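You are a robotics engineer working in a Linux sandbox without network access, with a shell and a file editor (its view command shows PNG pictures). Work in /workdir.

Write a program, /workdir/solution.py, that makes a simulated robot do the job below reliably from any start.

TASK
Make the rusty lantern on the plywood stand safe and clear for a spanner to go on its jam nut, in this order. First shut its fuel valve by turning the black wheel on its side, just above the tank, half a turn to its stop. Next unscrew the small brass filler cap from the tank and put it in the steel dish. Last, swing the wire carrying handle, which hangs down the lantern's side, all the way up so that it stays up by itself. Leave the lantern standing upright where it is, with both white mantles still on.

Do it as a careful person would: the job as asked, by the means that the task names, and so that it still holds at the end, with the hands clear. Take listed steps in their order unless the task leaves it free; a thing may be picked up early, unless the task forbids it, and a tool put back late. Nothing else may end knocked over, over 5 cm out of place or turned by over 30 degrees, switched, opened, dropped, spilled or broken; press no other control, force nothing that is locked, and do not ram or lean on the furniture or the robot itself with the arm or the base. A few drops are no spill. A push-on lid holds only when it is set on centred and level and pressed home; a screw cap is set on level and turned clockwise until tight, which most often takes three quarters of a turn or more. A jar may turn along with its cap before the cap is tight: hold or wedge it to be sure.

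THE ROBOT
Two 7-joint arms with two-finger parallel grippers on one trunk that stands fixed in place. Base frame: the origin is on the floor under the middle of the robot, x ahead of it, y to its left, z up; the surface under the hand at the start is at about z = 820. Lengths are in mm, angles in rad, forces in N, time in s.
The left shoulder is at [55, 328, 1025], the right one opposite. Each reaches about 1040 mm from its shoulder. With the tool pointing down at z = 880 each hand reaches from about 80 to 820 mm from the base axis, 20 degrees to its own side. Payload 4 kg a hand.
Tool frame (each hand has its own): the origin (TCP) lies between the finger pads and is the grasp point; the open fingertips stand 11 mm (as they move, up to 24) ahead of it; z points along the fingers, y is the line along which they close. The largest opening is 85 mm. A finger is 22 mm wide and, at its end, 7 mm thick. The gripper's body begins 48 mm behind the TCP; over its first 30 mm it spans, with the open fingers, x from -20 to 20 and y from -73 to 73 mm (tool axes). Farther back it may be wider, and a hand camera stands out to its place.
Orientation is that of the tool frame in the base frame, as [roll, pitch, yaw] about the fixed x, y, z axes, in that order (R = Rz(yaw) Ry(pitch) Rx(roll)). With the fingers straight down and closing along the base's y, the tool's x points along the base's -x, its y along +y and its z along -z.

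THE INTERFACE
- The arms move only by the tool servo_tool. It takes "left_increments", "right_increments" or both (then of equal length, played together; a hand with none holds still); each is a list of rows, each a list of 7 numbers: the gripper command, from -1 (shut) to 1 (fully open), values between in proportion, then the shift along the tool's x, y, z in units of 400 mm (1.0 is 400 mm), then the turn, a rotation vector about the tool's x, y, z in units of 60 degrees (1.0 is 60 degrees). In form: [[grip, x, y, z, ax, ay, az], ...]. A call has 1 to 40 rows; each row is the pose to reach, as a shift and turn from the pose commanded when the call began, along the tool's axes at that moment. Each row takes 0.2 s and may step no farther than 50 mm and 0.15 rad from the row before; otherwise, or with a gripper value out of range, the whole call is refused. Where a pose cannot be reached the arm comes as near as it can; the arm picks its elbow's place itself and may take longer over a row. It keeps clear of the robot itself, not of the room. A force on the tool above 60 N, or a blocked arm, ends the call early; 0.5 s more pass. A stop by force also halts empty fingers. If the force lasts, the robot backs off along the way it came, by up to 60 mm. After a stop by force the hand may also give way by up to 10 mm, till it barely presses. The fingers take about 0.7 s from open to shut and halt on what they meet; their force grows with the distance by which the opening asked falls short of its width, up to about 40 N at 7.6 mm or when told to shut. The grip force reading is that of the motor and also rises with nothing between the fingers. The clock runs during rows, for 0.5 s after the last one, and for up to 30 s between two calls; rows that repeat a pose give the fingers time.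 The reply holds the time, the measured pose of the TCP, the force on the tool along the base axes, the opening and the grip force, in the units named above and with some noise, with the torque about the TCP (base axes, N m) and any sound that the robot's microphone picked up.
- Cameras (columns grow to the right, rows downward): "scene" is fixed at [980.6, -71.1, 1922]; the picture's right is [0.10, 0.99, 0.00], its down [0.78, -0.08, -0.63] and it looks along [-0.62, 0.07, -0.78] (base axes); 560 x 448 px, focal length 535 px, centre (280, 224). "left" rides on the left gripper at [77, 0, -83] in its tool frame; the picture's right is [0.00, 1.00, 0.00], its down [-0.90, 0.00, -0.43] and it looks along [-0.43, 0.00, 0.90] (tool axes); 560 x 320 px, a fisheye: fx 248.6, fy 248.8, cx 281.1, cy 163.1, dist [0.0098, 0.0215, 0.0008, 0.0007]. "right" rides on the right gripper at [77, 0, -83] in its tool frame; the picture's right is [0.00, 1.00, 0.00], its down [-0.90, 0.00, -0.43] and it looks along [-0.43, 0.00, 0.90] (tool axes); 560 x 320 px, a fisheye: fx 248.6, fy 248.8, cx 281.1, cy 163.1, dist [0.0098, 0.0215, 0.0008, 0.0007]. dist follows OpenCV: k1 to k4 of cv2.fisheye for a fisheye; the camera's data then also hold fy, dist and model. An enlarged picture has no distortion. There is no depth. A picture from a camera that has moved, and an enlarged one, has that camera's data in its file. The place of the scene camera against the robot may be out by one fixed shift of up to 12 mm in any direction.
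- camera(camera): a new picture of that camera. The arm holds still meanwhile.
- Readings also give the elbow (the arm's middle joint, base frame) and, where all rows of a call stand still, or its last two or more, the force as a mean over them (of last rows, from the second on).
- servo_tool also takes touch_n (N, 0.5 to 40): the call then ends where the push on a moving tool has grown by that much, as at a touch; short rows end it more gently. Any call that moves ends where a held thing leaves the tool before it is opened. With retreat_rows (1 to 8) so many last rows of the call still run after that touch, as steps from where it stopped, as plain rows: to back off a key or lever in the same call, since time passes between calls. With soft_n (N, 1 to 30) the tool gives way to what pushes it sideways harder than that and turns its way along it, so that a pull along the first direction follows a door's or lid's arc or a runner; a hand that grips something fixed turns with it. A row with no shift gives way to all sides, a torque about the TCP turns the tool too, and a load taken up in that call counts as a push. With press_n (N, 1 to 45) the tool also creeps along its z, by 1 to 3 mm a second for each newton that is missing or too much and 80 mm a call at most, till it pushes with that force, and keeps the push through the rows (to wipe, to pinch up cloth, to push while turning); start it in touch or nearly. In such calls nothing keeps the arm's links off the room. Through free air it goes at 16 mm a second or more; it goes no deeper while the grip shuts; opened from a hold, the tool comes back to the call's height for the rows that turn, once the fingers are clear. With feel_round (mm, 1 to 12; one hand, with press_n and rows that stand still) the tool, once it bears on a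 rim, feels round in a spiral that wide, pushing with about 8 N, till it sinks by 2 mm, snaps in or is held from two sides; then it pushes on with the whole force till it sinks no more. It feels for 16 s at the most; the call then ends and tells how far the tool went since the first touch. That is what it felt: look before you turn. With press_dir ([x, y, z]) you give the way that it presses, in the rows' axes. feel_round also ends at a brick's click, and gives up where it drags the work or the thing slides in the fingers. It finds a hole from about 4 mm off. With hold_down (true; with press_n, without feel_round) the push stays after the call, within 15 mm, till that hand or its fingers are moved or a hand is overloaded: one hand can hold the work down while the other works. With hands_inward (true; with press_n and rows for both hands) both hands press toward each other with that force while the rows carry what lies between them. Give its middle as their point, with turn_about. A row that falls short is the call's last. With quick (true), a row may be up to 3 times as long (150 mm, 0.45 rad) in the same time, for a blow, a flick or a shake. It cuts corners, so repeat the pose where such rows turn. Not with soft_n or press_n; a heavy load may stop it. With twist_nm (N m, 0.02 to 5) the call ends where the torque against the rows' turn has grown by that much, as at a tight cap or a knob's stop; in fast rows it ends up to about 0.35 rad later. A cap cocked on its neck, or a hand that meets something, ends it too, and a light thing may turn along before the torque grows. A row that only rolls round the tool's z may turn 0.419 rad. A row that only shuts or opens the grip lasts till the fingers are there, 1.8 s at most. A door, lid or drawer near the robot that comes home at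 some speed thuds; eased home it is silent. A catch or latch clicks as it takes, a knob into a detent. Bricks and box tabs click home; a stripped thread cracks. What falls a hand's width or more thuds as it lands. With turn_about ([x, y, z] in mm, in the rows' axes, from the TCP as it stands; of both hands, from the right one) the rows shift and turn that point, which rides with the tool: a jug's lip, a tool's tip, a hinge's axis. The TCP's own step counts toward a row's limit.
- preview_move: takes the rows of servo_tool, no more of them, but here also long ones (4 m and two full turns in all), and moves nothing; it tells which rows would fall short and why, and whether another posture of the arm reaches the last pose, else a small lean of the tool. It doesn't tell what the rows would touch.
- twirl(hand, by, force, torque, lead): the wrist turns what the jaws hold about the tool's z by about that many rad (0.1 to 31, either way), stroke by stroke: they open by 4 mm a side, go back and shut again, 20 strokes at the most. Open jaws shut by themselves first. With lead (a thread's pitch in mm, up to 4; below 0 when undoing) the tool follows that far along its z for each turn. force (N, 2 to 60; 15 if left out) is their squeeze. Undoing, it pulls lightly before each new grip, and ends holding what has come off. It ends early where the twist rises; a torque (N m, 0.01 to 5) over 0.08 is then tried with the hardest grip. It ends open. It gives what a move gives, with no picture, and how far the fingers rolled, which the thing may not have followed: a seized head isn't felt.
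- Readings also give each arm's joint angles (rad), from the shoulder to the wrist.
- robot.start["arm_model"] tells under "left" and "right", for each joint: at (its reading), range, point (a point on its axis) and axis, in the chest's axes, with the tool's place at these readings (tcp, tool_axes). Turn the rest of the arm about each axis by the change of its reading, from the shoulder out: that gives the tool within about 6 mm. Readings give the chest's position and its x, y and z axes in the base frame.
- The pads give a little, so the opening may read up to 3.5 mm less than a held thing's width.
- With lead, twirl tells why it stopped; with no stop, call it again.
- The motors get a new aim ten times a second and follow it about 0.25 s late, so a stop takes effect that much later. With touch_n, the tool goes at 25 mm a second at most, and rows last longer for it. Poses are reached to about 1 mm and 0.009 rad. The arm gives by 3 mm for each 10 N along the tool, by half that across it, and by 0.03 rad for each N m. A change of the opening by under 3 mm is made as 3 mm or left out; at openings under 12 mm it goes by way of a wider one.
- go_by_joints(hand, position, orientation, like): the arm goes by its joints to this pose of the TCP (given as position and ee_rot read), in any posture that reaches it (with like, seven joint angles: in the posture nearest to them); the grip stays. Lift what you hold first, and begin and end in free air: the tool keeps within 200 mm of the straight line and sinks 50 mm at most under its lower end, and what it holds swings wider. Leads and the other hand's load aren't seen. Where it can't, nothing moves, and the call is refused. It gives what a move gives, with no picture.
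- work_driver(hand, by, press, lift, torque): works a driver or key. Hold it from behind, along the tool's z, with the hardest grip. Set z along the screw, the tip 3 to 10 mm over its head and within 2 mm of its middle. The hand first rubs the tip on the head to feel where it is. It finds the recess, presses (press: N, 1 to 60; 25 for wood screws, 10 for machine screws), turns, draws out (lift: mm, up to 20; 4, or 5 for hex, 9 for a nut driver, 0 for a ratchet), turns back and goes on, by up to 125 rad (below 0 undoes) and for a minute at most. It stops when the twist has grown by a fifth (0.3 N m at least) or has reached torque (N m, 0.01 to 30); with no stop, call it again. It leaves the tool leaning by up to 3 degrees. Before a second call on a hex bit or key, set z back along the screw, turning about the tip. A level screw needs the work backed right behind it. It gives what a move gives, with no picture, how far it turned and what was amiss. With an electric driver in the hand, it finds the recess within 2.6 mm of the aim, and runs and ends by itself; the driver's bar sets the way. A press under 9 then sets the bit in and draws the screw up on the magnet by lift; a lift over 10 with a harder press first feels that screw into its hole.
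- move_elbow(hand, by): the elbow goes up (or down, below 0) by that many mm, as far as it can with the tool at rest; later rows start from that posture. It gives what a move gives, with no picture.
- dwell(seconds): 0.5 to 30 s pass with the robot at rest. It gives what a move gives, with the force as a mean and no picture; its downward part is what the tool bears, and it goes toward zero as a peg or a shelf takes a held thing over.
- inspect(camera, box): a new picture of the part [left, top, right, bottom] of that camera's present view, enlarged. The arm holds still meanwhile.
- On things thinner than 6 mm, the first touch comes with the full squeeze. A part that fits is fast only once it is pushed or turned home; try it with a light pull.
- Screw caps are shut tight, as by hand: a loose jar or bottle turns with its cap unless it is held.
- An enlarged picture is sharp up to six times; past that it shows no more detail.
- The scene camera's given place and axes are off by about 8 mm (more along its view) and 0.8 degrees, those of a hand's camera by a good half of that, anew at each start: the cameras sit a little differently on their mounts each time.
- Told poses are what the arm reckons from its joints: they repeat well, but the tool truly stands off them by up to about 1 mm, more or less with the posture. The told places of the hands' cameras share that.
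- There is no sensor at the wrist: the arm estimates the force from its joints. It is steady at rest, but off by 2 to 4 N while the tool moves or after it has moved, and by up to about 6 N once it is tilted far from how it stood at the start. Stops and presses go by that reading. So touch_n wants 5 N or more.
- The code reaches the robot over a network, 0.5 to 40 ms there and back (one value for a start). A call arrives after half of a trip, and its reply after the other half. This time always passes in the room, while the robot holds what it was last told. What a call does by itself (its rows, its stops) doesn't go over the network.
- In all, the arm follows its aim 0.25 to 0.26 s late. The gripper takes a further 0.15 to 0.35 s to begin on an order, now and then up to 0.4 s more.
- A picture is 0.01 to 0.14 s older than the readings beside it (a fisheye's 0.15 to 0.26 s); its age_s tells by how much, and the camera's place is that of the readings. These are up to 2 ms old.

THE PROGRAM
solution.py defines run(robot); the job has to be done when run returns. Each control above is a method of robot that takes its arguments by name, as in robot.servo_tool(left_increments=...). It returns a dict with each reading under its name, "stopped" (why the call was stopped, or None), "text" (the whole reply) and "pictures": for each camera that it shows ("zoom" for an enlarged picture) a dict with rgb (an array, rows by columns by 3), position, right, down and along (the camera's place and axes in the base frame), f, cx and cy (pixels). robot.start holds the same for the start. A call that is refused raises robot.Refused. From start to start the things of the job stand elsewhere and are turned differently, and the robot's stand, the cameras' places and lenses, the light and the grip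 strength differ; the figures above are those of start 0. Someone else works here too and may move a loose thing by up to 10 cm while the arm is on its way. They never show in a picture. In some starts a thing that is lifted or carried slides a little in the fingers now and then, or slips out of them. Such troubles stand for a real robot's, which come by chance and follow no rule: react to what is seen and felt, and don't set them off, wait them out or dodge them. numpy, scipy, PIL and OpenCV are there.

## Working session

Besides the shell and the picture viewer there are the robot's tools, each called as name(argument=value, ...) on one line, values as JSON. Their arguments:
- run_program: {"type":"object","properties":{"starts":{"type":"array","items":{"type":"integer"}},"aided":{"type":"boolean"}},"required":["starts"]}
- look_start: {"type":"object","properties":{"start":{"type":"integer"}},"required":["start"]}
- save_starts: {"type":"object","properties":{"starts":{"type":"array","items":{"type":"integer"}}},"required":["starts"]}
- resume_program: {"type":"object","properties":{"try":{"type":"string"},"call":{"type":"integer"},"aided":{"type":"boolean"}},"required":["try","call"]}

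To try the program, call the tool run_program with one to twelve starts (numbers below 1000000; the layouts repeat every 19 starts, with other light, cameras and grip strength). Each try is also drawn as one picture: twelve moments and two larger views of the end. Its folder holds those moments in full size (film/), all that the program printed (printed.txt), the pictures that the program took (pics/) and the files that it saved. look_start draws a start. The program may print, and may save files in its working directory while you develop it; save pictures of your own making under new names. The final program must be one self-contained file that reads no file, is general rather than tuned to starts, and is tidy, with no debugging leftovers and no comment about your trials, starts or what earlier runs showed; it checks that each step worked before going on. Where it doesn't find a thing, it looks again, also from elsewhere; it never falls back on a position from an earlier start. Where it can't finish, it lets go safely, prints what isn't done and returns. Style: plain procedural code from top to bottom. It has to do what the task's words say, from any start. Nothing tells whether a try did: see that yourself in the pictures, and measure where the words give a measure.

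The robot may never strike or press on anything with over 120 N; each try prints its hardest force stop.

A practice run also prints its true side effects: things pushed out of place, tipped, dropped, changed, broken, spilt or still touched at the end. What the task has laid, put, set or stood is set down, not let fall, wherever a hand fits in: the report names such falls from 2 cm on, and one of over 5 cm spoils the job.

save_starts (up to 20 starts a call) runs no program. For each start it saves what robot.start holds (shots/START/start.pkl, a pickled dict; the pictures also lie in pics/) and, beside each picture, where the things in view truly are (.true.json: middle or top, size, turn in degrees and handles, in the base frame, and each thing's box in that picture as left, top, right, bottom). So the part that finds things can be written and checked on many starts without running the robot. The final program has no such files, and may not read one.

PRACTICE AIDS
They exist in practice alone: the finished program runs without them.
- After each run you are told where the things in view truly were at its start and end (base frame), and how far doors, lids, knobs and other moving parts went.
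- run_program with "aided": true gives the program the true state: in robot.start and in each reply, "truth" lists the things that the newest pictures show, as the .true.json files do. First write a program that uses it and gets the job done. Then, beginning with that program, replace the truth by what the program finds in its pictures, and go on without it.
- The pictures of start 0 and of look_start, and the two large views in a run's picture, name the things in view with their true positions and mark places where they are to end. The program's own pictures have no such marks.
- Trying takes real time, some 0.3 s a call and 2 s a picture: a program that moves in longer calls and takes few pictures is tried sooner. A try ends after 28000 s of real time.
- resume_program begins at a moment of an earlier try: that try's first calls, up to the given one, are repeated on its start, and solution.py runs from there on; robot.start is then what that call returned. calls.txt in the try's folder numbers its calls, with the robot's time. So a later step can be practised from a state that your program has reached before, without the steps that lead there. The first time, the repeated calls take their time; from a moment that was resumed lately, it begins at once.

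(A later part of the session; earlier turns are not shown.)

```bash
cd /workdir; ls; wc -l src/*; cat src/f_task.py
```

```text
pics
runs
shots
solution.py
src
start0
work
   76 src/a_head.py
  175 src/b_arm.py
   80 src/c_model.py
   68 src/d_see.py
  245 src/e_find.py
  412 src/f_task.py
 1056 total


# ---------------------------------------------------------------- coming up to the lantern

def at_lantern(point, axes):
    """A pose of the tool, given in the lantern's frame."""
    return placed(point, state["lantern"]), turn(UP, state["lantern"][3]) @ axes


def arc(pose_at, first, last, step, **options):
    """The poses that pose_at gives for angles from first to last."""
    count = int(np.ceil(abs(last - first) / step)) + 1
    return [pose_at(angle, **options) for angle in np.linspace(first, last, count)]


def gates(roll):
    """Poses well clear of the lantern, facing it, at which the arm may change its posture."""
    foot = state["lantern"][:3]
    facing = azimuth_of(foot - state["arm"]["point"][1])
    return [(foot + 250 * UP - 330 * heading(facing + aside),
             tool_axes(heading(facing + aside, 38), UP) @ turn(UP, roll)) for aside in (40, 25)]


def look():
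    """See the lantern from here or, failing that, from farther off."""
    for _ in range(4):
        if see_lantern():
            return
        if attempt([shifted(drawn_back(here(), 25), 20 * UP)]):
            break
    raise Trouble("the lantern is not to be seen")


def come_to_lantern(roll, way):
    """Take up a posture, at a gate, that suits the poses which way() gives."""
    set_jaws(OPEN)
    for _ in range(3):
        planned = state["lantern"]
        change_posture([[gate] + way() for gate in gates(roll)])
        look()
        if np.linalg.norm((state["lantern"] - planned)[:2]) < 45:
            return


def search():
    """Turn the hand's camera over the bench, from one place after another, until it sees the lantern."""
    for y, azimuth in ((-200, 40), (-200, -20), (-60, 20), (-400, 30)):
        attempt([(np.array([380.0, y, 1270.0]), tool_axes(heading(azimuth, 55), -UP))])
        if spot_lantern():
            return
    raise Trouble("the lantern is not to be seen")


def survey():
    """Park the left hand and find the lantern and, if it shows, the dish."""
    move([shifted(here("left"), [-120.0, 220.0, 20.0])], hand="left")
    believe(np.zeros(10), np.diag(np.square([1000.0, 1000.0, 1000.0, 180.0] + MOUNT_DOUBT)))
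    search()
    state["dish"] = see_dish("scene", NEAR_MIDDLE, NEAR_REACH)


# ---------------------------------------------------------------- the valve

FIRST_ROLL, LAST_ROLL = -95.0, 100.0


def wheel_pose(roll, back=0.0):
    """The fingertips on the wheel's rim, just short of the plate above it."""
    inward = heading(WHEEL_AZIMUTH + 180)
    return at_lantern(WHEEL_FACE - inward * (FINGERTIP - 6.8 + back), tool_axes(inward, UP) @ turn(UP, roll))


def wheel_way():
    return ([wheel_pose(0, 110)] + arc(wheel_pose, 85, FIRST_ROLL, 45, back=70)
            + arc(wheel_pose, FIRST_ROLL, LAST_ROLL, 45) + [wheel_pose(LAST_ROLL, 70), wheel_pose(0, 200)])


def roll_now():
    return azimuth_of(wheel_pose(0)[1].T @ here()[1][:, 0])


def turn_wheel(by):
    """Grip the wheel and turn it clockwise, slowly at the end; a firm stop ends that early."""
    move_exactly([wheel_pose(FIRST_ROLL, 15)])
    move_exactly([wheel_pose(FIRST_ROLL)], step=5)
    set_jaws(0)
    last = min(FIRST_ROLL + by, LAST_ROLL)
    slow = max(FIRST_ROLL, last - 16)
    if abs(opening() - WHEEL_WIDTH) < 3.5 and not attempt(arc(wheel_pose, FIRST_ROLL, slow, 6), twist_nm=0.6):
        attempt(arc(wheel_pose, slow, last, 1.5), twist_nm=0.5)
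    set_jaws(WHEEL_WIDTH + 12)
    move([drawn_back(here(), 70)], step=15)
    loosen(10.0, 5.0)


def shut_valve():
    """Turn the wheel until its lettering has gone half a turn, or goes no farther just short of that."""
    come_to_lantern(-85, wheel_way)
    set_jaws(WHEEL_WIDTH + 12)
    for roll, back in ((0, 110), (85, 70)):
        move([wheel_pose(roll, back)])
        look()
    faces, turned = [], 0.0
    for _ in range(7):
        move(arc(wheel_pose, roll_now(), FIRST_ROLL, 45, back=70))
        look()
        faces.append(wheel_face())
        before, turned = turned, turn_between(faces[0], faces[-1])
        if turned is None:
            move([wheel_pose(0, 70)])
            turned = before
        elif turned >= 179 or 170 < turned <= before:
            move([wheel_pose(0, 200)])
            return
        else:
            turn_wheel(184 - turned)
    raise Trouble("the wheel did not come to its stop")


# ---------------------------------------------------------------- unscrewing the cap
# The lantern's top leaves no room for a hand above the cap. The hand leans away from the
# lantern and swings round the cap's axis, stroke by stroke.

FIRST_AZIMUTH, LAST_AZIMUTH = -22.0, 42.0
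THREAD_TURN, THREAD_RISE = 540.0, 3.0


def cap_pose(azimuth, rise=0.0, back=0.0):
    fingers = heading(azimuth, 45)
    return at_lantern(CAP + rise * UP - fingers * (FINGERTIP - 10.0 + back), tool_axes(fingers, -UP))


def cap_exit():
    return shifted(cap_pose(LAST_AZIMUTH, 25), -110 * heading(state["lantern"][3] + LAST_AZIMUTH))


def cap_way():
    return ([cap_pose(35, back=110), cap_pose(5, back=100), cap_pose(FIRST_AZIMUTH, back=30)]
            + arc(cap_pose, FIRST_AZIMUTH, LAST_AZIMUTH, 8) + [cap_exit()])


def cap_comes_off(lift=7.0):
    """Lift the gripped cap a little; tell whether the neck under it stayed behind."""
    neck = placed(CAP - 14 * UP, state["lantern"])
    region = neck + 22 * np.array([UP, -UP])
    start, before = here(), corrected(enlarged(region), state["mount"])
    attempt([shifted(start, lift * UP)], step=2)
    if not holding():
        return True
    risen = here()[0] - start[0]
    after = corrected(enlarged(region + risen), state["mount"])
    likeness = []
    for picture, point, size in ((before, neck, 0.0), (after, neck, 1.5), (after, neck + risen, 1.5)):
        pixel, depth = project(picture, point)
        across, down = np.meshgrid(np.arange(-7 - size, 7 + size, 0.1), np.arange(-5 - size, 5 + size, 0.1))
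        likeness.append(sample(toned(picture), pixel + np.stack([across, down], -1) * picture["f"] / depth))
    stayed, came = (cv2.matchTemplate(patch, likeness[0], cv2.TM_CCOEFF_NORMED).max() for patch in likeness[1:])
    state["dbg"] = stayed, came
    if stayed > came:
        return True
    move([start], step=2)
    return False


def carry(way, **options):
    """Like attempt, but where the cap slips out the hand opens and goes on to the last pose."""
    held, why = holding(), attempt(way, **options)
    if held and not holding():
        set_jaws(CAP_WIDTH + 13)
        why = attempt(way[-1:], **options)
    return why


def cap_leaves_neck():
    """Carry the freed cap away from the lantern; tell whether it can't have fallen back on the neck."""
    over_neck = here()[0]
    insist(carry([shifted(here(), 15 * UP), cap_exit()], step=10))
    return np.linalg.norm((state["last held at"] - over_neck)[:2]) > 25


def unscrew_cap():
    come_to_lantern(180, cap_way)
    move([cap_pose(35, back=110)])
    look()
    turned, sure, freed = 0.0, False, False
    for _ in range(24):
        rise = THREAD_RISE * min(1.0, turned / THREAD_TURN)
        if not sure:
            move([drawn_back(here(), 30), cap_pose(5, rise, 100)])
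            set_jaws(OPEN)
            look()
            set_jaws(CAP_WIDTH + 13)
            move([cap_pose(FIRST_AZIMUTH, rise, 30)])
        move_exactly([cap_pose(FIRST_AZIMUTH, rise)], step=10)
        set_jaws(0)
        gripped = abs(opening() - CAP_WIDTH) < 3
        sure = gripped and turned > 0
        if gripped:
            move(arc(cap_pose, FIRST_AZIMUTH, LAST_AZIMUTH, 4, rise=rise))
            turned += LAST_AZIMUTH - FIRST_AZIMUTH
        loosen(5.0, 3.0)
        if gripped and turned > THREAD_TURN and cap_comes_off():
            if cap_leaves_neck():
                return
            sure, freed = False, True
        set_jaws(CAP_WIDTH + 13)
        if sure:
            move(arc(cap_pose, LAST_AZIMUTH, FIRST_AZIMUTH, 6, rise=rise))
        elif freed and not gripped:
            move([drawn_back(here(), 30), cap_pose(5, rise, 100), cap_exit()])
            return
    raise Trouble("the cap did not come off")


# ---------------------------------------------------------------- the cap's way to the dish

LOOK_HEIGHT = 175.0


def hover(point, low=None):
    """Bring the hand to point, fingers down, in a posture from which it also gets to low."""
    way = [point] if low is None else [point, low]
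    ways = [[(p, tool_axes(-UP, -heading(azimuth))) for p in way] for azimuth in range(-90, 121, 15)]
    turns = [angle_between(here()[1], way[0][1]) for way in ways]
    eases = np.array([follow(joints_now(), [here()] + way)[1][0] for way in ways])
    easiest = ways[np.argmax(np.minimum(eases, 0.3) - np.array(turns) / 2000)]
    if eases.max() < 0.05 or carry(easiest[:1], step=25):
        carry([shifted(here(), 80 * UP)])
        insist(carry(change_posture([[shifted(way[0], 80 * UP)] + way for way in ways[::3]])[1:2]))


def clear_of_lantern(point):
    """The nearest point to this one at which an upright hand has room beside the lantern."""
    away = (point - state["lantern"][:3]) * [1, 1, 0]
    return point + unit(away) * max(0.0, 230 - np.linalg.norm(away))


def find_dish():
    """Hover over the dish and give its place."""
    for guess in ("last seen", "scene", (380, -120), (380, -300), (340, 40), (380, -480)):
        if guess == "scene":
            state["dish"] = see_dish("scene", NEAR_MIDDLE, NEAR_REACH)
        elif guess != "last seen":
            state["dish"] = np.array([*guess, TABLE_Z])
        for _ in range(3):
            if state["dish"] is None:
                break
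            expected = state["dish"]
            hover(clear_of_lantern(expected) + LOOK_HEIGHT * UP, clear_of_lantern(expected) + 35 * UP)
            state["dish"] = see_dish("right", expected, 200)
            if state["dish"] is not None and np.linalg.norm(state["dish"] - expected) < 45:
                return state["dish"]
    raise Trouble("the dish is not to be seen")


def feel_down(lowest):
    """Sink slowly until the hand or its load bears on something; tell whether it did."""
    p, R = here()
    return bool(attempt([(np.array([p[0], p[1], lowest]), R)], step=1.5, touch_n=6))


def set_cap_down(dish):
    """Lower the cap to the dish's floor and let go of it there; tell whether that was done."""
    floor, above = dish + DISH_FLOOR[1] * UP, here()
    insist(carry([(floor + 70 * UP, above[1])], step=15))
    landed = False
    if see_dish("right", dish, 20, least=0.14) is not None:
        for _ in range(3):
            if holding() and not landed:
                landed = feel_down(floor[2] + FINGERTIP - 5) and here()[0][2] < floor[2] + FINGERTIP + 18
    landed = landed and holding()
    if landed:
        set_jaws(opening() + 16)
    insist(carry([shifted(here(), 50 * UP), above], step=15))
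    return landed


def cap_lies_in(dish):
    floor = dish + (DISH_FLOOR[1] + 8) * UP
    return any(np.linalg.norm(at_height(sight, floor[2]) - floor) < DISH_FLOOR[0] for sight in brass_sights(floor))


def find_cap():
    """Look round where the cap was last held until two views agree on a spot of brass."""
    centre, sights = np.r_[state["last held at"][:2], (TABLE_Z + STAND_Z) / 2], []
    set_jaws(OPEN)
    for x, y in ((0, 0), (0, -90), (-90, 0), (-90, 110), (110, -160), (0, -260), (-90, -180)):
        view = clear_of_lantern(centre + [x, y, 200.0])
        try:
            hover(np.r_[max(view[0], 300.0), view[1:]])
        except Trouble:
            continue
        new = brass_sights(centre)
        crossings = [crossing(old, sight) for old in sights for sight in new if old[1] @ sight[1] < 0.99]
        spots = [spot for spot, gap in crossings if gap < 5 and TABLE_Z - 10 < spot[2] < STAND_Z + 30]
        if spots:
            return min(spots, key=lambda spot: np.linalg.norm(spot - centre))
        sights += new
    raise Trouble("the fallen cap is not to be seen")


def pick_up_cap():
    """Take the fallen cap from above; beside the lantern the hand leans away from it."""
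    cap = state["last held at"] = find_cap()
    room = clear_of_lantern(cap)
    hover(room + 130 * UP, room + 20 * UP)
    spots = [at_height(sight, cap[2]) for sight in brass_sights(cap)]
    cap = min(spots + [cap], key=lambda spot: np.linalg.norm(spot - cap) or 20.0)
    above, axes = here(), here()[1]
    to_lantern = (state["lantern"][:3] - cap) * [1, 1, 0]
    if np.linalg.norm(to_lantern) < 165:
        axes = tool_axes(heading(azimuth_of(to_lantern), 65), -UP)
    tip = axes @ [6.0 * (axes[2, 2] > -0.99), 0.0, FINGERTIP]
    set_jaws(CAP_WIDTH + 24)
    over = cap - tip + 25 * UP, axes
    move([drawn_back(over, 60), over], step=15)
    if feel_down(TABLE_Z + FINGERTIP - 8):
        move([shifted(here(), 2.5 * UP)])
    set_jaws(0)
    insist(carry([shifted(here(), 25 * UP), drawn_back(over, 60), above], step=15))


def put_cap_in_dish():
    for _ in range(6):
        if not holding():
            pick_up_cap()
        if holding() and set_cap_down(find_dish()) and cap_lies_in(find_dish()):
            move([shifted(here(), 120 * UP)])
            return
    raise Trouble("the cap did not get into the dish")


# ---------------------------------------------------------------- the handle
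# The handle stays up only within a few degrees of upright. The jaws go loosely round one
# of its legs, so that it can follow its own hinge, and are opened round it to try it.

CAGE = 12.0


def handle_pose(swing, back=0.0):
    axes, fingers = handle_axes(swing), heading(HINGE_AZIMUTH + 3, 28)
    return at_lantern(HINGE + BOW(3.85) @ axes - fingers * (12.0 + back), tool_axes(fingers, -axes[1]))


def handle_way():
    return [handle_pose(HANGING, 70)] + arc(handle_pose, HANGING, UPRIGHT, 8) + [handle_pose(UPRIGHT, 70)]


def balance_handle():
    """Ease the caged handle upright and open the jaws; tell whether it stands free between them."""
    aim = UPRIGHT + 1.0
    for _ in range(4):
        set_jaws(CAGE)
        move(arc(handle_pose, aim - 10, aim, 0.7))
        set_jaws(34)
        act("dwell", seconds=2)
        swing = see_swing()
        if swing is None:
            return False
        if abs(swing - aim) < 3.5:
            return True
        aim -= 2.0 * np.sign(swing - aim)
    return False


def raise_handle():
    come_to_lantern(-85, handle_way)
    for _ in range(3):
        move([handle_pose(HANGING, 70)])
        look()
        set_jaws(24)
        move_exactly([handle_pose(HANGING, 25)])
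        move_exactly([handle_pose(HANGING)], step=8)
        set_jaws(CAGE)
        move(arc(handle_pose, HANGING, UPRIGHT - 9, 3))
        if balance_handle():
            move([drawn_back(here(), 70)], step=10)
            if see_swing() is not None:
                attempt([drawn_back(here(), 90)], step=20)
                return
        else:
            set_jaws(CAGE)
            move(arc(handle_pose, UPRIGHT, HANGING + 3, 3))
            set_jaws(24)
            move([drawn_back(here(), 70)], step=10)
        loosen(10.0, 5.0)
    raise Trouble("the handle did not stay up")


# ---------------------------------------------------------------- the job

def let_go():
    """Put down a cap that is being carried, open the jaws and draw the hand back."""
    if holding() and here()[1][2, 2] < -0.95:
        feel_down(TABLE_Z + FINGERTIP)
    set_jaws(min(OPEN, opening() + 14))
    attempt([drawn_back(here(), 70)], step=10, touch_n=10)


def run(robot):
    warnings.filterwarnings("ignore", message="Gimbal lock")
    state.update(robot=robot, reply=robot.start, arm=read_arm(robot.start), jaws=OPEN)
    steps = [("find the lantern", survey), ("shut the valve", shut_valve), ("unscrew the cap", unscrew_cap),
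             ("put the cap in the dish", put_cap_in_dish), ("raise the handle", raise_handle)]
    for done, (_, step) in enumerate(steps):
        try:
            step()
        except (Trouble, robot.Refused) as trouble:
            let_go()
            print("Not done: %s (%s)." % (", ".join(name for name, _ in steps[done:]), trouble))
            return
    print("The valve is shut, the cap lies in the dish and the handle stands up.")
```

```bash
cd /workdir; cat src/a_head.py src/b_arm.py
```

```text
"""Shut the lantern's valve, put its filler cap in the dish and raise its handle.

The right hand does the work; the left one is parked out of its way. A wire-frame
model of the lantern is fitted to the pictures, which also shows how the hand's
camera really sits on its mount. Lengths are in mm, angles in degrees unless a
name says otherwise.
"""
import warnings

import cv2
import numpy as np
from scipy.interpolate import CubicSpline
from scipy.linalg import block_diag
from scipy.spatial.transform import Rotation

UP = np.array([0.0, 0.0, 1.0])
TABLE_Z = 820.0
CAMERA_PLACE = np.array([77.0, 0.0, -83.0])
FINGERTIP = 23.5
OPEN = 85.0

state = {}


class Trouble(Exception):
    """A step cannot be finished."""


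# ---------------------------------------------------------------- geometry

def unit(v):
    v = np.asarray(v, float)
    return v / np.linalg.norm(v, axis=-1, keepdims=True)


def heading(azimuth, dip=0.0):
    """The direction at this azimuth that points down by dip."""
    a, d = np.radians([azimuth, dip])
    return np.array([np.cos(a) * np.cos(d), np.sin(a) * np.cos(d), -np.sin(d)])


def azimuth_of(v):
    return float(np.degrees(np.arctan2(v[1], v[0])))


def wrapped(angle):
    return (angle + 180.0) % 360.0 - 180.0


def turn(axis, angle):
    return Rotation.from_rotvec(unit(axis) * np.radians(angle)).as_matrix()


def tool_axes(fingers, camera_side):
    """The tool's axes with z along fingers and x as near to camera_side as it goes."""
    z = unit(fingers)
    x = unit(np.asarray(camera_side, float) - z * np.dot(camera_side, z))
    return np.column_stack([x, np.cross(z, x), z])


def angle_between(R0, R1):
    return float(np.degrees(Rotation.from_matrix(R0.T @ R1).magnitude()))


def in_steps(start, way, step, sweep):
    """Poses from start through those of way, at most step and sweep apart."""
    poses, (p, R) = [], start
    for p1, R1 in way:
        spin = Rotation.from_matrix(R.T @ R1).as_rotvec()
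        n = int(np.ceil(max(np.linalg.norm(p1 - p) / step, angle_between(R, R1) / sweep, 0.5)))
        for share in np.arange(1, n + 1) / n:
            poses.append((p + (p1 - p) * share, R @ Rotation.from_rotvec(spin * share).as_matrix()))
        p, R = p1, R1
    return poses


# ---------------------------------------------------------------- the right arm's postures

def read_arm(start):
    """The right arm's joints and tool in the base frame."""
    model = start["arm_model"]["right"]
    axes, origin = np.array(start["chest axes"], float), np.array(start["chest position"], float)
    return {"at": np.array(model["at"]), "range": np.array(model["range"]),
            "point": np.array(model["point"]) @ axes + origin,
            "axis": unit(np.array(model["axis"]) @ axes),
            "tcp": np.array(model["tcp"]) @ axes + origin,
            "tool": Rotation.from_matrix((np.array(model["tool_axes"]) @ axes).T).as_matrix()}


def forward(Q):
    """Tool places, tool axes, joint places and joint axes of each posture in Q."""
    arm = state["arm"]
    R, shift = np.tile(np.eye(3), (len(Q), 1, 1)), np.zeros((len(Q), 3))
    places, axes = [], []
    for j, (point, axis) in enumerate(zip(arm["point"], arm["axis"])):
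        places.append(R @ point + shift)
        axes.append(R @ axis)
        R = R @ Rotation.from_rotvec(np.outer(Q[:, j] - arm["at"][j], axis)).as_matrix()
        shift = places[-1] - R @ point
    return R @ arm["tcp"] + shift, R @ arm["tool"], np.stack(places, 1), np.stack(axes, 1)


def settle(Q, pose, rounds):
    """Bring each posture to the pose by least joint motion; also tell which got there."""
    low, high = state["arm"]["range"].T
    for _ in range(rounds):
        p, R, places, axes = forward(Q)
        miss = np.hstack([(pose[0] - p) / 300, Rotation.from_matrix(pose[1] @ R.swapaxes(1, 2)).as_rotvec()])
        J = np.concatenate([np.cross(axes, p[:, None] - places) / 300, axes], 2)
        change = (J @ np.linalg.solve(J.swapaxes(1, 2) @ J + 1e-3 * np.eye(6), miss[..., None]))[..., 0]
        Q = np.clip(Q + change / np.maximum(1, np.abs(change).max(1, keepdims=True) / 0.4), low, high)
    return Q, np.linalg.norm(miss, axis=1) < 0.006


def clearance(Q, tool_too=False):
    """How far the arm's links stay from the table, the trunk and the lantern."""
    p, R, places, _ = forward(Q)
    elbow, wrist, flange = places[:, 3], places[:, 5], places[:, 6]
    points = [elbow + (wrist - elbow) * share for share in (0, 0.33, 0.67, 1)] + [flange]
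    if tool_too:
        points += [p, p + R @ CAMERA_PLACE]
    points = np.stack(points, 1)
    gap = np.minimum(points[..., 2] - TABLE_Z - 100, np.hypot(points[..., 0] - 30, points[..., 1]) - 130)
    foot = state["lantern"][:3]
    aside = np.linalg.norm(points[..., :2] - foot[:2], axis=2) - 135
    return np.minimum(gap, np.maximum(aside, points[..., 2] - foot[2] - 520)).min(1)


def ease(Q):
    """How far (rad) each posture is from joint stops, straight joints and obstacles."""
    low, high = state["arm"]["range"].T
    return np.min([np.minimum(Q - low, high - Q).min(1), np.abs(Q[:, 5]), np.abs(Q[:, 1]) + 0.15,
                   clearance(Q) / 100 + 0.1], axis=0)


def follow(Q, way):
    """The postures in which those of Q end along way, and their least ease on it."""
    least = np.full(len(Q), np.inf)
    for pose in in_steps(way[0], way, 25, 6):
        Q, there = settle(Q, pose, 4)
        least = np.minimum(least, np.where(there, ease(Q), -np.inf))
    return Q, least


def joints_now():
    return np.array([state["reply"]["right_joint angles"]])


def good_postures(way):
    """Postures at the first pose of way, each with its least ease on the rest, the best first."""
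    low, high = state["arm"]["range"].T
    seeds = np.random.default_rng(0).uniform(low, high, (400, 7))
    seeds[:, 1] = 0.7 * np.abs(seeds[:, 1])
    now = joints_now()
    Q, there = settle(np.vstack([now, seeds]), way[0], 40)
    Q = Q[there & (Q[:, 1] > 0)]
    if not len(Q):
        return []
    least = follow(Q, way)[1]
    swing = np.min([clearance(now + (Q - now) * share, True) for share in np.linspace(0.1, 0.9, 9)], axis=0)
    worth = np.minimum(least, 0.45) - 0.015 * np.abs(Q - now).sum(1) - np.maximum(0, 30 - swing) / 200
    return [(worth[k], Q[k]) for k in np.argsort(-worth)[:3] if least[k] > 0.05]


# ---------------------------------------------------------------- moving

def act(tool, **arguments):
    """Call one of the robot's tools; note where the hand is if the call began with a thing in it."""
    held = holding()
    state["reply"] = getattr(state["robot"], tool)(**arguments)
    if held:
        state["last held at"] = here()[0]
    return state["reply"]


def here(hand="right"):
    reply = state["reply"]
    return (np.array(reply[hand + "_position"], float),
            Rotation.from_euler("xyz", reply[hand + "_ee_rot"]).as_matrix())


def shifted(pose, shift):
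    return pose[0] + shift, pose[1]


def drawn_back(pose, distance):
    return shifted(pose, -distance * pose[1][:, 2])


def opening():
    return state["reply"]["right_opening"]


def holding():
    return state["jaws"] == 0 and opening() > 10


def attempt(way, step=40.0, sweep=7.0, hand="right", **options):
    """Move through these poses; tell why that ended early, or None."""
    poses = in_steps(here(hand), way, step, sweep)
    command = state["jaws"] / 42.5 - 1.0 if hand == "right" else 1.0
    for first in range(0, len(poses), 40):
        (p0, R0), part = here(hand), poses[first:first + 40]
        rows = [[command, *(R0.T @ (p - p0) / 400).tolist(),
                 *(Rotation.from_matrix(R0.T @ R).as_rotvec() * 3 / np.pi).tolist()] for p, R in part]
        reply = act("servo_tool", **{hand + "_increments": rows}, **options)
        p, R = here(hand)
        if reply["stopped"]:
            return reply["stopped"]
        if np.linalg.norm(p - part[-1][0]) > 10 or angle_between(R, part[-1][1]) > 4:
            return "the arm fell short"
    return None


def insist(why):
    if why:
        raise Trouble("a move ended early: " + why)


def move(way, **options):
    insist(attempt(way, **options))


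def move_exactly(way, **options):
    """Move, and then take out what the arm lags behind."""
    move(way, **options)
    if np.linalg.norm(here()[0] - way[-1][0]) > 0.5:
        move(way[-1:])


def set_jaws(width):
    """Bring the jaws to this opening; 0 shuts them on whatever lies between."""
    state["jaws"] = float(width)
    act("servo_tool", right_increments=[[width / 42.5 - 1.0] + [0.0] * 6] * 2)


def change_posture(ways):
    """Go by the joints to the start of that one of the ways which the arm follows best."""
    held = holding()
    choices = [(worth, posture, way) for way in ways for worth, posture in good_postures(way)]
    for _, posture, way in sorted(choices, key=lambda choice: -choice[0]):
        p, R = way[0]
        try:
            reply = act("go_by_joints", hand="right", position=p.tolist(), like=posture.tolist(),
                        orientation=Rotation.from_matrix(R).as_euler("xyz").tolist())
        except state["robot"].Refused:
            continue
        if holding() or not held:
            insist(reply["stopped"])
        return way
    raise Trouble("the arm cannot reach")
```

```bash
cd /workdir; cat src/c_model.py src/d_see.py src/e_find.py
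```

```text
# ---------------------------------------------------------------- the shapes of the things
# The lantern's own frame has its origin under the middle of the tank. An outline is
# an array of point pairs: a point on an edge, and one a millimetre farther along it.

BENCH_MIDDLE, BENCH_REACH = np.array([550.0, 0.0, TABLE_Z]), (400, 680)
NEAR_MIDDLE, NEAR_REACH = np.array([400.0, -150.0, TABLE_Z]), (260, 500)
STAND_Z = TABLE_Z + 65.0
CAP = np.array([-86.9, -3.2, 80.5])
CAP_WIDTH = 22.0
WHEEL_AZIMUTH = -87.3
WHEEL_FACE = 82.4 * heading(WHEEL_AZIMUTH) + 104.0 * UP
WHEEL_WIDTH = 26.0
HINGE = 237.0 * UP
HINGE_AZIMUTH = 27.0
HANGING, UPRIGHT = 21.0, 180.0
WIRE = 2.1
BOW = CubicSpline(np.arange(17), [
    [-75.1, 8, 2.5], [-74.9, 40, 0.9], [-74.8, 80, -2.5], [-74.8, 115, -5.5], [-73.3, 145, -8.0],
    [-68.0, 170, -8.2], [-46.6, 195, -4.2], [-21.5, 212, -3.0], [2.6, 216, -4.5], [20.2, 214, -0.6],
    [46.8, 195, 3.2], [67.0, 170, 1.7], [75.0, 145, 4.1], [78.2, 115, 3.1], [75.5, 80, 4.1],
    [74.9, 40, 2.2], [74.6, 8, -0.2]])
SOLID_DISCS = [(124, 70), (105, 36), (75, 50), (60, 64), (45, 72), (30, 74), (15, 74), (5, 74)]
DISH_RIM, DISH_FLOOR = (73.5, 42.0), (62.0, 14.0)


def circle(radius, height, count, first=0.0, last=360.0):
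    a = np.radians(np.linspace(first, last, count, endpoint=False))[:, None] + [0.0, 1.0 / radius]
    return np.stack([radius * np.cos(a), radius * np.sin(a), np.full_like(a, height)], -1)


def upright_line(foot, length, count):
    heights = np.linspace(0.0, length, count)[:, None] + [0.0, 1.0]
    return foot + heights[..., None] * UP


def handle_axes(swing):
    """Rows: along the hinge, from it to the bow's top, and the way the bow swings up."""
    hinge = heading(HINGE_AZIMUTH)
    outward = turn(hinge, -swing) @ -UP
    return np.array([hinge, outward, np.cross(outward, hinge)])


def handle_outline(swing):
    u = np.linspace(0, 16, 49)
    return HINGE + np.stack([BOW(u), BOW(u) + unit(BOW(u, 1))], 1) @ handle_axes(swing)


def round_outline():
    """The lantern's edges that look the same however it is turned."""
    return np.vstack([circle(71.1, 239.7, 40), circle(56.9, 239.7, 32), circle(72.8, 123.3, 40),
                      circle(76.0, 1.0, 40)])


def lantern_outline():
    """The lantern's edges and wires, and the radius of each (none for an edge)."""
    label = circle(9.2, 0.0, 12) @ tool_axes(heading(WHEEL_AZIMUTH), UP).T + WHEEL_FACE
    edges = np.vstack([round_outline(), label, circle(10.7, 3.7, 12) + CAP])
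    posts = [upright_line(67.1 * heading(27.5 + 90 * k) + 131 * UP, 102, 10) for k in range(4)]
    wires = np.vstack(posts + [upright_line(275 * UP, 55, 8), handle_outline(HANGING)])
    cap = upright_line(CAP - 5 * UP, 7, 8)
    return np.vstack([edges, wires, cap]), np.repeat([0.0, WIRE, CAP_WIDTH / 2], [len(edges), len(wires), len(cap)])


def placed(points, pose):
    """Points of the lantern's frame in the base frame; pose is x, y, z and yaw."""
    return points @ turn(UP, pose[3]).T + pose[:3]


def unhidden(points, pose, eye):
    """Which of these points the lantern's own body leaves in sight of eye."""
    seen = np.ones(len(points), bool)
    points, eye = points - pose[:3], eye - pose[:3]
    for height, radius in SOLID_DISCS:
        share = (height - points[:, 2]) / (eye[2] - points[:, 2] + 1e-9)
        crossing = points + share[:, None] * (eye - points)
        seen &= ~((share > 0) & (share < 1) & (np.abs(points[:, 2] - height) > 1.5)
                  & (np.hypot(crossing[:, 0], crossing[:, 1]) < radius))
    return seen


# ---------------------------------------------------------------- pictures

def project(picture, points):
    """Where points of the base frame lie in a picture, and how far they are ahead of it."""
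    x, y, z = np.moveaxis((points - picture["position"]) @ camera_axes(picture), -1, 0)
    aside = np.hypot(x, y) + 1e-9
    if picture.get("model") == "fisheye":
        a = np.arctan2(aside, z)
        spread = a * (1 + sum(k * a ** (2 * n + 2) for n, k in enumerate(picture["dist"])))
    else:
        spread = aside / np.maximum(z, 1.0)
    pixels = np.stack([x, y], -1) * (picture["f"] * spread / aside)[..., None]
    return pixels + [picture["cx"], picture["cy"]], z


def camera_axes(picture):
    return np.column_stack([picture["right"], picture["down"], picture["along"]])


def sample(image, pixels):
    """The image's values at these places, and zero outside of it."""
    flat = (pixels.reshape(-1, 2) - 0.5).astype(np.float32)
    rows = np.resize(flat, (len(flat) // 1000 + 1, 1000, 2))
    values = cv2.remap(image, rows, None, cv2.INTER_LINEAR)
    return values.reshape(-1, *image.shape[2:])[:len(flat)].reshape(pixels.shape[:-1] + image.shape[2:])


def toned(picture):
    """The picture smoothed, with its dark parts lifted."""
    return cv2.GaussianBlur(np.sqrt(picture["rgb"].astype(np.float32) * 255), (0, 0), 1.0)


def edge_field(picture, blur):
    """The direction of the edges at each pixel as a doubled angle, of length 1 at most."""
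    gy, gx = np.gradient(toned(picture), axis=(0, 1))
    field = np.stack([(gx * gx - gy * gy).sum(2), (2 * gx * gy).sum(2)], -1)
    field /= (gx * gx + gy * gy).sum(2, keepdims=True) + 40.0
    return cv2.GaussianBlur(field, (0, 0), blur)


def agreement(picture, field, outlines, radii=0.0):
    """How well the picture's edges run along each point of these outlines, at radii beside it."""
    pixels, depth = project(picture, outlines)
    tx, ty = np.moveaxis(unit(pixels[..., 1, :] - pixels[..., 0, :] + 1e-9), -1, 0)
    beside = np.stack([-ty, tx], -1) * (radii * picture["f"] / np.maximum(depth[..., 0], 1.0))[..., None]
    found = sum(sample(field, pixels[..., 0, :] + side * beside) for side in (-1, 1)) / 2
    return found[..., 0] * (ty * ty - tx * tx) - found[..., 1] * 2 * tx * ty


def grid(centre, reach, step, height=0.0):
    """Places round centre, as far as reach in x and y and as far as height in z."""
    spans = [np.arange(-r, r + 0.1, step) for r in (*np.broadcast_to(reach, 2), height)]
    return centre + np.stack(np.meshgrid(*spans), -1).reshape(-1, 3)


def best_places(picture, outline, places, count):
    """The places, well apart, at which the outline agrees best with the picture, and their scores."""
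    scale = picture["f"] / np.median(np.linalg.norm(places - picture["position"], axis=1))
    field = edge_field(picture, 2.0 * scale)
    scores = np.concatenate([agreement(picture, field, part[:, None, None] + outline).mean(1)
                             for part in np.array_split(places, len(places) // 2000 + 1)])
    chosen, left = [], scores.copy()
    for _ in range(count):
        chosen.append(np.argmax(left))
        left[np.linalg.norm(places - places[chosen[-1]], axis=1) < 25] = -1
    return places[chosen], scores[chosen]


def corrected(picture, mount):
    """The picture with its camera shifted and turned by mount, in the camera's own axes."""
    axes = camera_axes(picture)
    right, down, along = (axes @ Rotation.from_rotvec(np.radians(mount[3:])).as_matrix()).T
    return dict(picture, position=picture["position"] + axes @ mount[:3], right=right, down=down, along=along)


def whole_view(camera="right"):
    """A new picture, taken once the arm has come to rest."""
    act("dwell", seconds=0.5)
    picture = state["robot"].camera(camera=camera)["pictures"][camera]
    return corrected(picture, state["mount"]) if camera == "right" else picture


def enlarged(points):
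    """A new, enlarged picture of the part of the hand's view that holds these points."""
    whole = whole_view()
    size = np.array(whole["rgb"].shape[1::-1])
    pixels = np.clip(project(whole, points.reshape(-1, 3))[0], 0, size)
    side = int(np.clip(np.ptp(pixels, axis=0).max() + 20, 90, size.min()))
    left, top = np.clip((pixels.min(0) + pixels.max(0) - side) / 2, 0, size - side).astype(int).tolist()
    return state["robot"].inspect(camera="right", box=[left, top, left + side, top + side])["pictures"]["zoom"]


def past_fingers(picture, points):
    """Which of these points the hand's camera sees clear of the hand's own fingers."""
    lens = np.array([[0.0, 1.0, 0.0], [-0.902, 0.0, -0.431], [-0.431, 0.0, 0.902]])
    ray = (points - picture["position"]) @ camera_axes(picture) @ lens
    _, y, z = (CAMERA_PLACE + ray * (66.0 / np.maximum(-ray[:, :1], 1e-3))).T
    half = opening() / 2
    return (z > 30) | (np.abs(y) > half + 46 - z) | ((np.abs(y) < 0.7 * half) & (z > -45))


# ---------------------------------------------------------------- finding the lantern
# The belief holds the lantern's x, y, z and yaw, then the shift and turn of the hand's
# camera on its mount; doubt is their covariance. Every look improves both.

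MOUNT_DOUBT = [4.0, 4.0, 4.0, 0.45, 0.45, 0.45]
SHAKE = [0.4, 0.4, 0.4, 0.08, 0.08, 0.08]


def in_sight(picture, points, pose):
    pixels, depth = project(picture, points)
    inside = (pixels > 8).all(1) & (pixels < np.array(picture["rgb"].shape[1::-1]) - 8).all(1)
    return inside & (depth > 40) & unhidden(points, pose, picture["position"]) & past_fingers(picture, points)


def nearest_edges(picture, image, outline, radii, doubt):
    """For each point of the outline: the edge or wire's middle near it, and how far off that is (mm)."""
    pixels, depth = project(picture, outline)
    scale = (picture["f"] / np.maximum(depth[:, :1], 1.0))[..., None]
    along = unit(pixels[:, 1] - pixels[:, 0] + 1e-9)[:, None]
    across = along[..., ::-1] * [-1.0, 1.0]
    offsets = np.linspace(-3, 3, 49)
    line = pixels[:, :1] + across * scale * doubt * offsets[:, None]
    sides = []
    for side in (-1, 1):
        at = line + side * across * scale * radii[:, None, None]
        rise = sum(sample(image, at + k * along + across) - sample(image, at + k * along - across)
                   for k in (-2, 0, 2))
        sides.append(np.linalg.norm(rise, axis=2) / 3)
    strength = np.sqrt(sides[0] * sides[1])
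    peak = (strength >= np.roll(strength, -1, 1)) & (strength > np.roll(strength, 1, 1)) & (np.abs(offsets) < 3)
    worth = peak * (strength > 8) * strength / (strength + 15) * np.exp(-offsets ** 2 / 4)
    best, each = worth.argmax(1), np.arange(len(outline))
    return line[each, best], across[:, 0] / scale[:, 0], worth[each, best] > 0


def adjust(picture, matches, start, prior, doubt, spread):
    """One robust least-squares step from start: the belief, this view's shake, and their doubt."""
    points, target, across = matches
    firmness = np.linalg.inv(block_diag(doubt, np.diag(np.square(SHAKE))))
    misses = np.array([((project(corrected(picture, x[4:10] + x[10:]), placed(points, x[:4]))[0] - target)
                        * across).sum(1) for x in start + 0.01 * np.eye(17, 16, -1)])
    miss, J, change = misses[0], (misses[1:] - misses[0]).T / 0.01, np.zeros(16)
    for _ in range(6):
        weight = 1 / (1 + (2 * (miss + J @ change) / spread) ** 2)
        total = J.T @ (J * weight[:, None]) + firmness
        change = -np.linalg.solve(total, J.T @ (weight * miss) + firmness @ (start - np.r_[prior, np.zeros(6)]))
    return start + change, np.linalg.inv(total)[:10, :10]


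def aligned(picture, pose):
    """The pose near this one at which the whole lantern agrees best with the picture."""
    outline, radii = lantern_outline()
    seen = in_sight(picture, placed(outline[:, 0], pose), pose)
    scale = picture["f"] / np.linalg.norm(pose[:3] + HINGE / 2 - picture["position"])
    for step in (3.5, 1.5):
        field = edge_field(picture, 0.6 * step * scale)
        shifts, turns = grid(np.zeros(3), 2 * step, step, 2 * step), step * np.arange(-2, 3)
        scores = [agreement(picture, field, shifts[:, None, None] + placed(outline[seen], pose + [0, 0, 0, yaw]),
                            radii[seen]).sum(1) for yaw in turns]
        row, column = np.unravel_index(np.argmax(scores), np.shape(scores))
        pose = pose + np.r_[shifts[column], turns[row]]
    return pose


def fit_view(picture, pose):
    """Fit the lantern to one picture of the hand's; give the fit's merit, its values and its matches."""
    outline, radii = lantern_outline()
    image, doubt = toned(picture), state["doubt"] + np.diag([400.0, 400.0, 100.0, 100.0] + [0.0] * 6)
    prior = np.r_[aligned(corrected(picture, state["mount"]), pose), state["mount"]]
    x = np.r_[prior, np.zeros(6)]
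    for spread in (2.0, 1.5, 1.0, 1.0, 0.7, 0.5):
        view, edges = corrected(picture, x[4:10] + x[10:]), placed(outline, x[:4])
        target, across, found = nearest_edges(view, image, edges, radii, spread)
        seen = in_sight(view, edges[:, 0], x[:4])
        matches = outline[seen & found, 0], target[seen & found], across[seen & found]
        x = adjust(picture, matches, x, prior, doubt, spread)[0]
    return agreement(view, edge_field(view, 1.0), edges, radii)[seen].sum() / max(100, seen.sum()), x, matches


def likely_yaw(picture, place):
    """The yaw at which the lantern's posts, wheel, cap and handle agree best with the picture."""
    outline = lantern_outline()[0][len(round_outline()):]
    field = edge_field(picture, 2.5 * picture["f"] / np.linalg.norm(place + HINGE / 2 - picture["position"]))
    yaws, scores = np.arange(-180.0, 180.0, 2.0), []
    for yaw in yaws:
        edges = placed(outline, np.r_[place, yaw])
        scores.append(agreement(picture, field, edges)[unhidden(edges[:, 0], place, picture["position"])].sum())
    return yaws[np.argmax(scores)]


def believe(belief, doubt):
    state.update(belief=belief, doubt=doubt, lantern=belief[:4], mount=belief[4:])


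def loosen(shift, yaw):
    """Allow for the lantern having slid and turned by about so much."""
    state["doubt"] = state["doubt"] + np.diag(np.square([shift, shift, 0.0, yaw] + [0.0] * 6))


def see_lantern(least=0.28):
    """Look at the lantern with the hand's camera and improve the belief; tell whether it was seen."""
    expected = state["lantern"]
    picture = enlarged(placed(lantern_outline()[0], expected))
    view = corrected(picture, state["mount"])
    fits = [fit_view(picture, expected)]
    for place in best_places(view, round_outline(), grid(expected[:3], 130, 5, 10), 2)[0]:
        turns = {0.0, wrapped(likely_yaw(view, place) - expected[3])}
        fits += [fit_view(picture, np.r_[place, expected[3] + by]) for by in turns]
    merit, x, matches = max(fits, key=lambda fit: fit[0])
    elsewhere = np.linalg.norm(x[:2] - expected[:2]) > 15 or abs(x[3] - expected[3]) > 5
    if merit < (0.4 if elsewhere else least):
        return False
    if elsewhere:
        loosen(100.0, 90.0)
    for _ in range(2):
        x, doubt = adjust(picture, matches, x, state["belief"], state["doubt"], 0.7)
    believe(x[:10], doubt)
    return True


def spot_lantern():
    """Find the lantern anywhere in the hand's view; tell whether it is there."""
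    picture = whole_view()
    places = grid(BENCH_MIDDLE + (STAND_Z - TABLE_Z) * UP, BENCH_REACH, 5)
    for place in best_places(picture, round_outline(), places, 3)[0]:
        believe(np.r_[place, likely_yaw(picture, place), state["mount"]],
                block_diag(np.diag(np.square([30.0, 30.0, 10.0, 10.0])), state["doubt"][4:, 4:]))
        if see_lantern(least=0.35):
            return True
    return False


def wheel_face():
    """The lettering on the wheel's face as seen square on, in pixels of a tenth of a millimetre."""
    face = grid(np.zeros(3), 90, 1) / 10 @ tool_axes(heading(WHEEL_AZIMUTH + 180), UP).T + WHEEL_FACE
    points = placed(face, state["lantern"]).reshape(181, 181, 3)
    picture = corrected(enlarged(points), state["mount"])
    patch = sample(toned(picture).mean(2), project(picture, points)[0])
    return patch - cv2.GaussianBlur(patch, (0, 0), 8)


def turn_between(before, after):
    """How far the wheel's lettering has turned clockwise, or None if it can't be read."""
    angles, scores = np.arange(-90.0, 270.0), []
    for angle in angles:
        turned = cv2.warpAffine(before, cv2.getRotationMatrix2D((90, 90), -angle, 1.0), before.shape)
        scores.append(cv2.matchTemplate(after, turned[38:-38, 38:-38], cv2.TM_CCOEFF_NORMED).max())
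    return angles[np.argmax(scores)] if max(scores) > 0.5 else None


def see_swing():
    """The swing of the handle if the hand's camera sees it near upright, else None."""
    swings = UPRIGHT + np.arange(-14, 14.1, 0.25)
    outlines = placed(np.array([handle_outline(swing) for swing in swings]), state["lantern"])
    picture = corrected(enlarged(outlines), state["mount"])
    seen = np.array([in_sight(picture, outline[:, 0], state["lantern"]) for outline in outlines])
    scores = (agreement(picture, edge_field(picture, 2.0), outlines, WIRE) * seen).sum(1)
    scores /= np.maximum(15, seen.sum(1))
    state["dbg"] = scores
    return swings[np.argmax(scores)] if scores.max() > 0.3 else None


# ---------------------------------------------------------------- finding the dish and the cap

def see_dish(camera, centre, reach, least=0.3):
    """The place of the dish within reach of centre as this camera sees it, or None."""
    picture = whole_view(camera)
    outline = np.vstack([circle(*DISH_RIM, 40), circle(*DISH_FLOOR, 40)])
    floor = np.vstack([circle(radius, DISH_FLOOR[1], 12)[:, 0] for radius in (20, 35, 50)])
    places, scores = best_places(picture, outline, grid(centre, reach, 4), 8)
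    shine = sample(picture["rgb"].min(2), project(picture, places[:, None] + floor)[0]).mean(1) / 255
    state["dbg"] = (None, np.round(scores, 2).tolist(), np.round(shine, 2).tolist())
    scores = scores * np.sqrt(shine)
    return places[np.argmax(scores)] if scores.max() > least else None


def balanced(picture):
    """The picture's colours without the cast that its grey parts show."""
    rgb = picture["rgb"].astype(np.float32)
    low, high = rgb.min(2), rgb.max(2)
    cast = rgb[(low > 25) & (low > 0.7 * high) & (high < 245)].sum(0) + 1
    return rgb * cast.mean() / cast


def brass_sights(centre):
    """The hand camera's lines of sight to cap-sized spots of brass on the level round centre."""
    picture, reach, step = whole_view(), 330, 1.5
    places = grid(centre, reach, step)
    side = int(np.sqrt(len(places)))
    colours = sample(balanced(picture), project(picture, places)[0]).reshape(side, side, 3)
    red, green, blue = np.moveaxis(cv2.GaussianBlur(colours, (0, 0), 1.0), -1, 0)
    depth, yellowness = 1 - blue / (red + 1), (green - blue) / np.maximum(red - blue, 1)
    brass = (red > 35) & (depth > 0.22) & (yellowness > 0.63) & (yellowness < 1.1)
    brass = cv2.morphologyEx(brass.astype(np.uint8), cv2.MORPH_CLOSE, np.ones((5, 5)))
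    _, _, boxes, middles = cv2.connectedComponentsWithStats(brass)
    cap_sized = (boxes[:, 2:4].max(1) * step < 42) & (boxes[:, 4] * step ** 2 > 70)
    spots = [centre + np.r_[middle * step - reach, 0.0] for middle in middles[cap_sized]]
    return [(picture["position"], unit(spot - picture["position"])) for spot in spots]


def crossing(one, other):
    """The point where two lines of sight come nearest, and the gap between them there."""
    (a, u), (b, v) = one, other
    s, t = np.linalg.lstsq(np.column_stack([u, -v]), b - a, rcond=None)[0]
    return (a + s * u + b + t * v) / 2, np.linalg.norm(a + s * u - b - t * v)


def at_height(sight, z):
    origin, direction = sight
    return origin + direction * (z - origin[2]) / direction[2]
```

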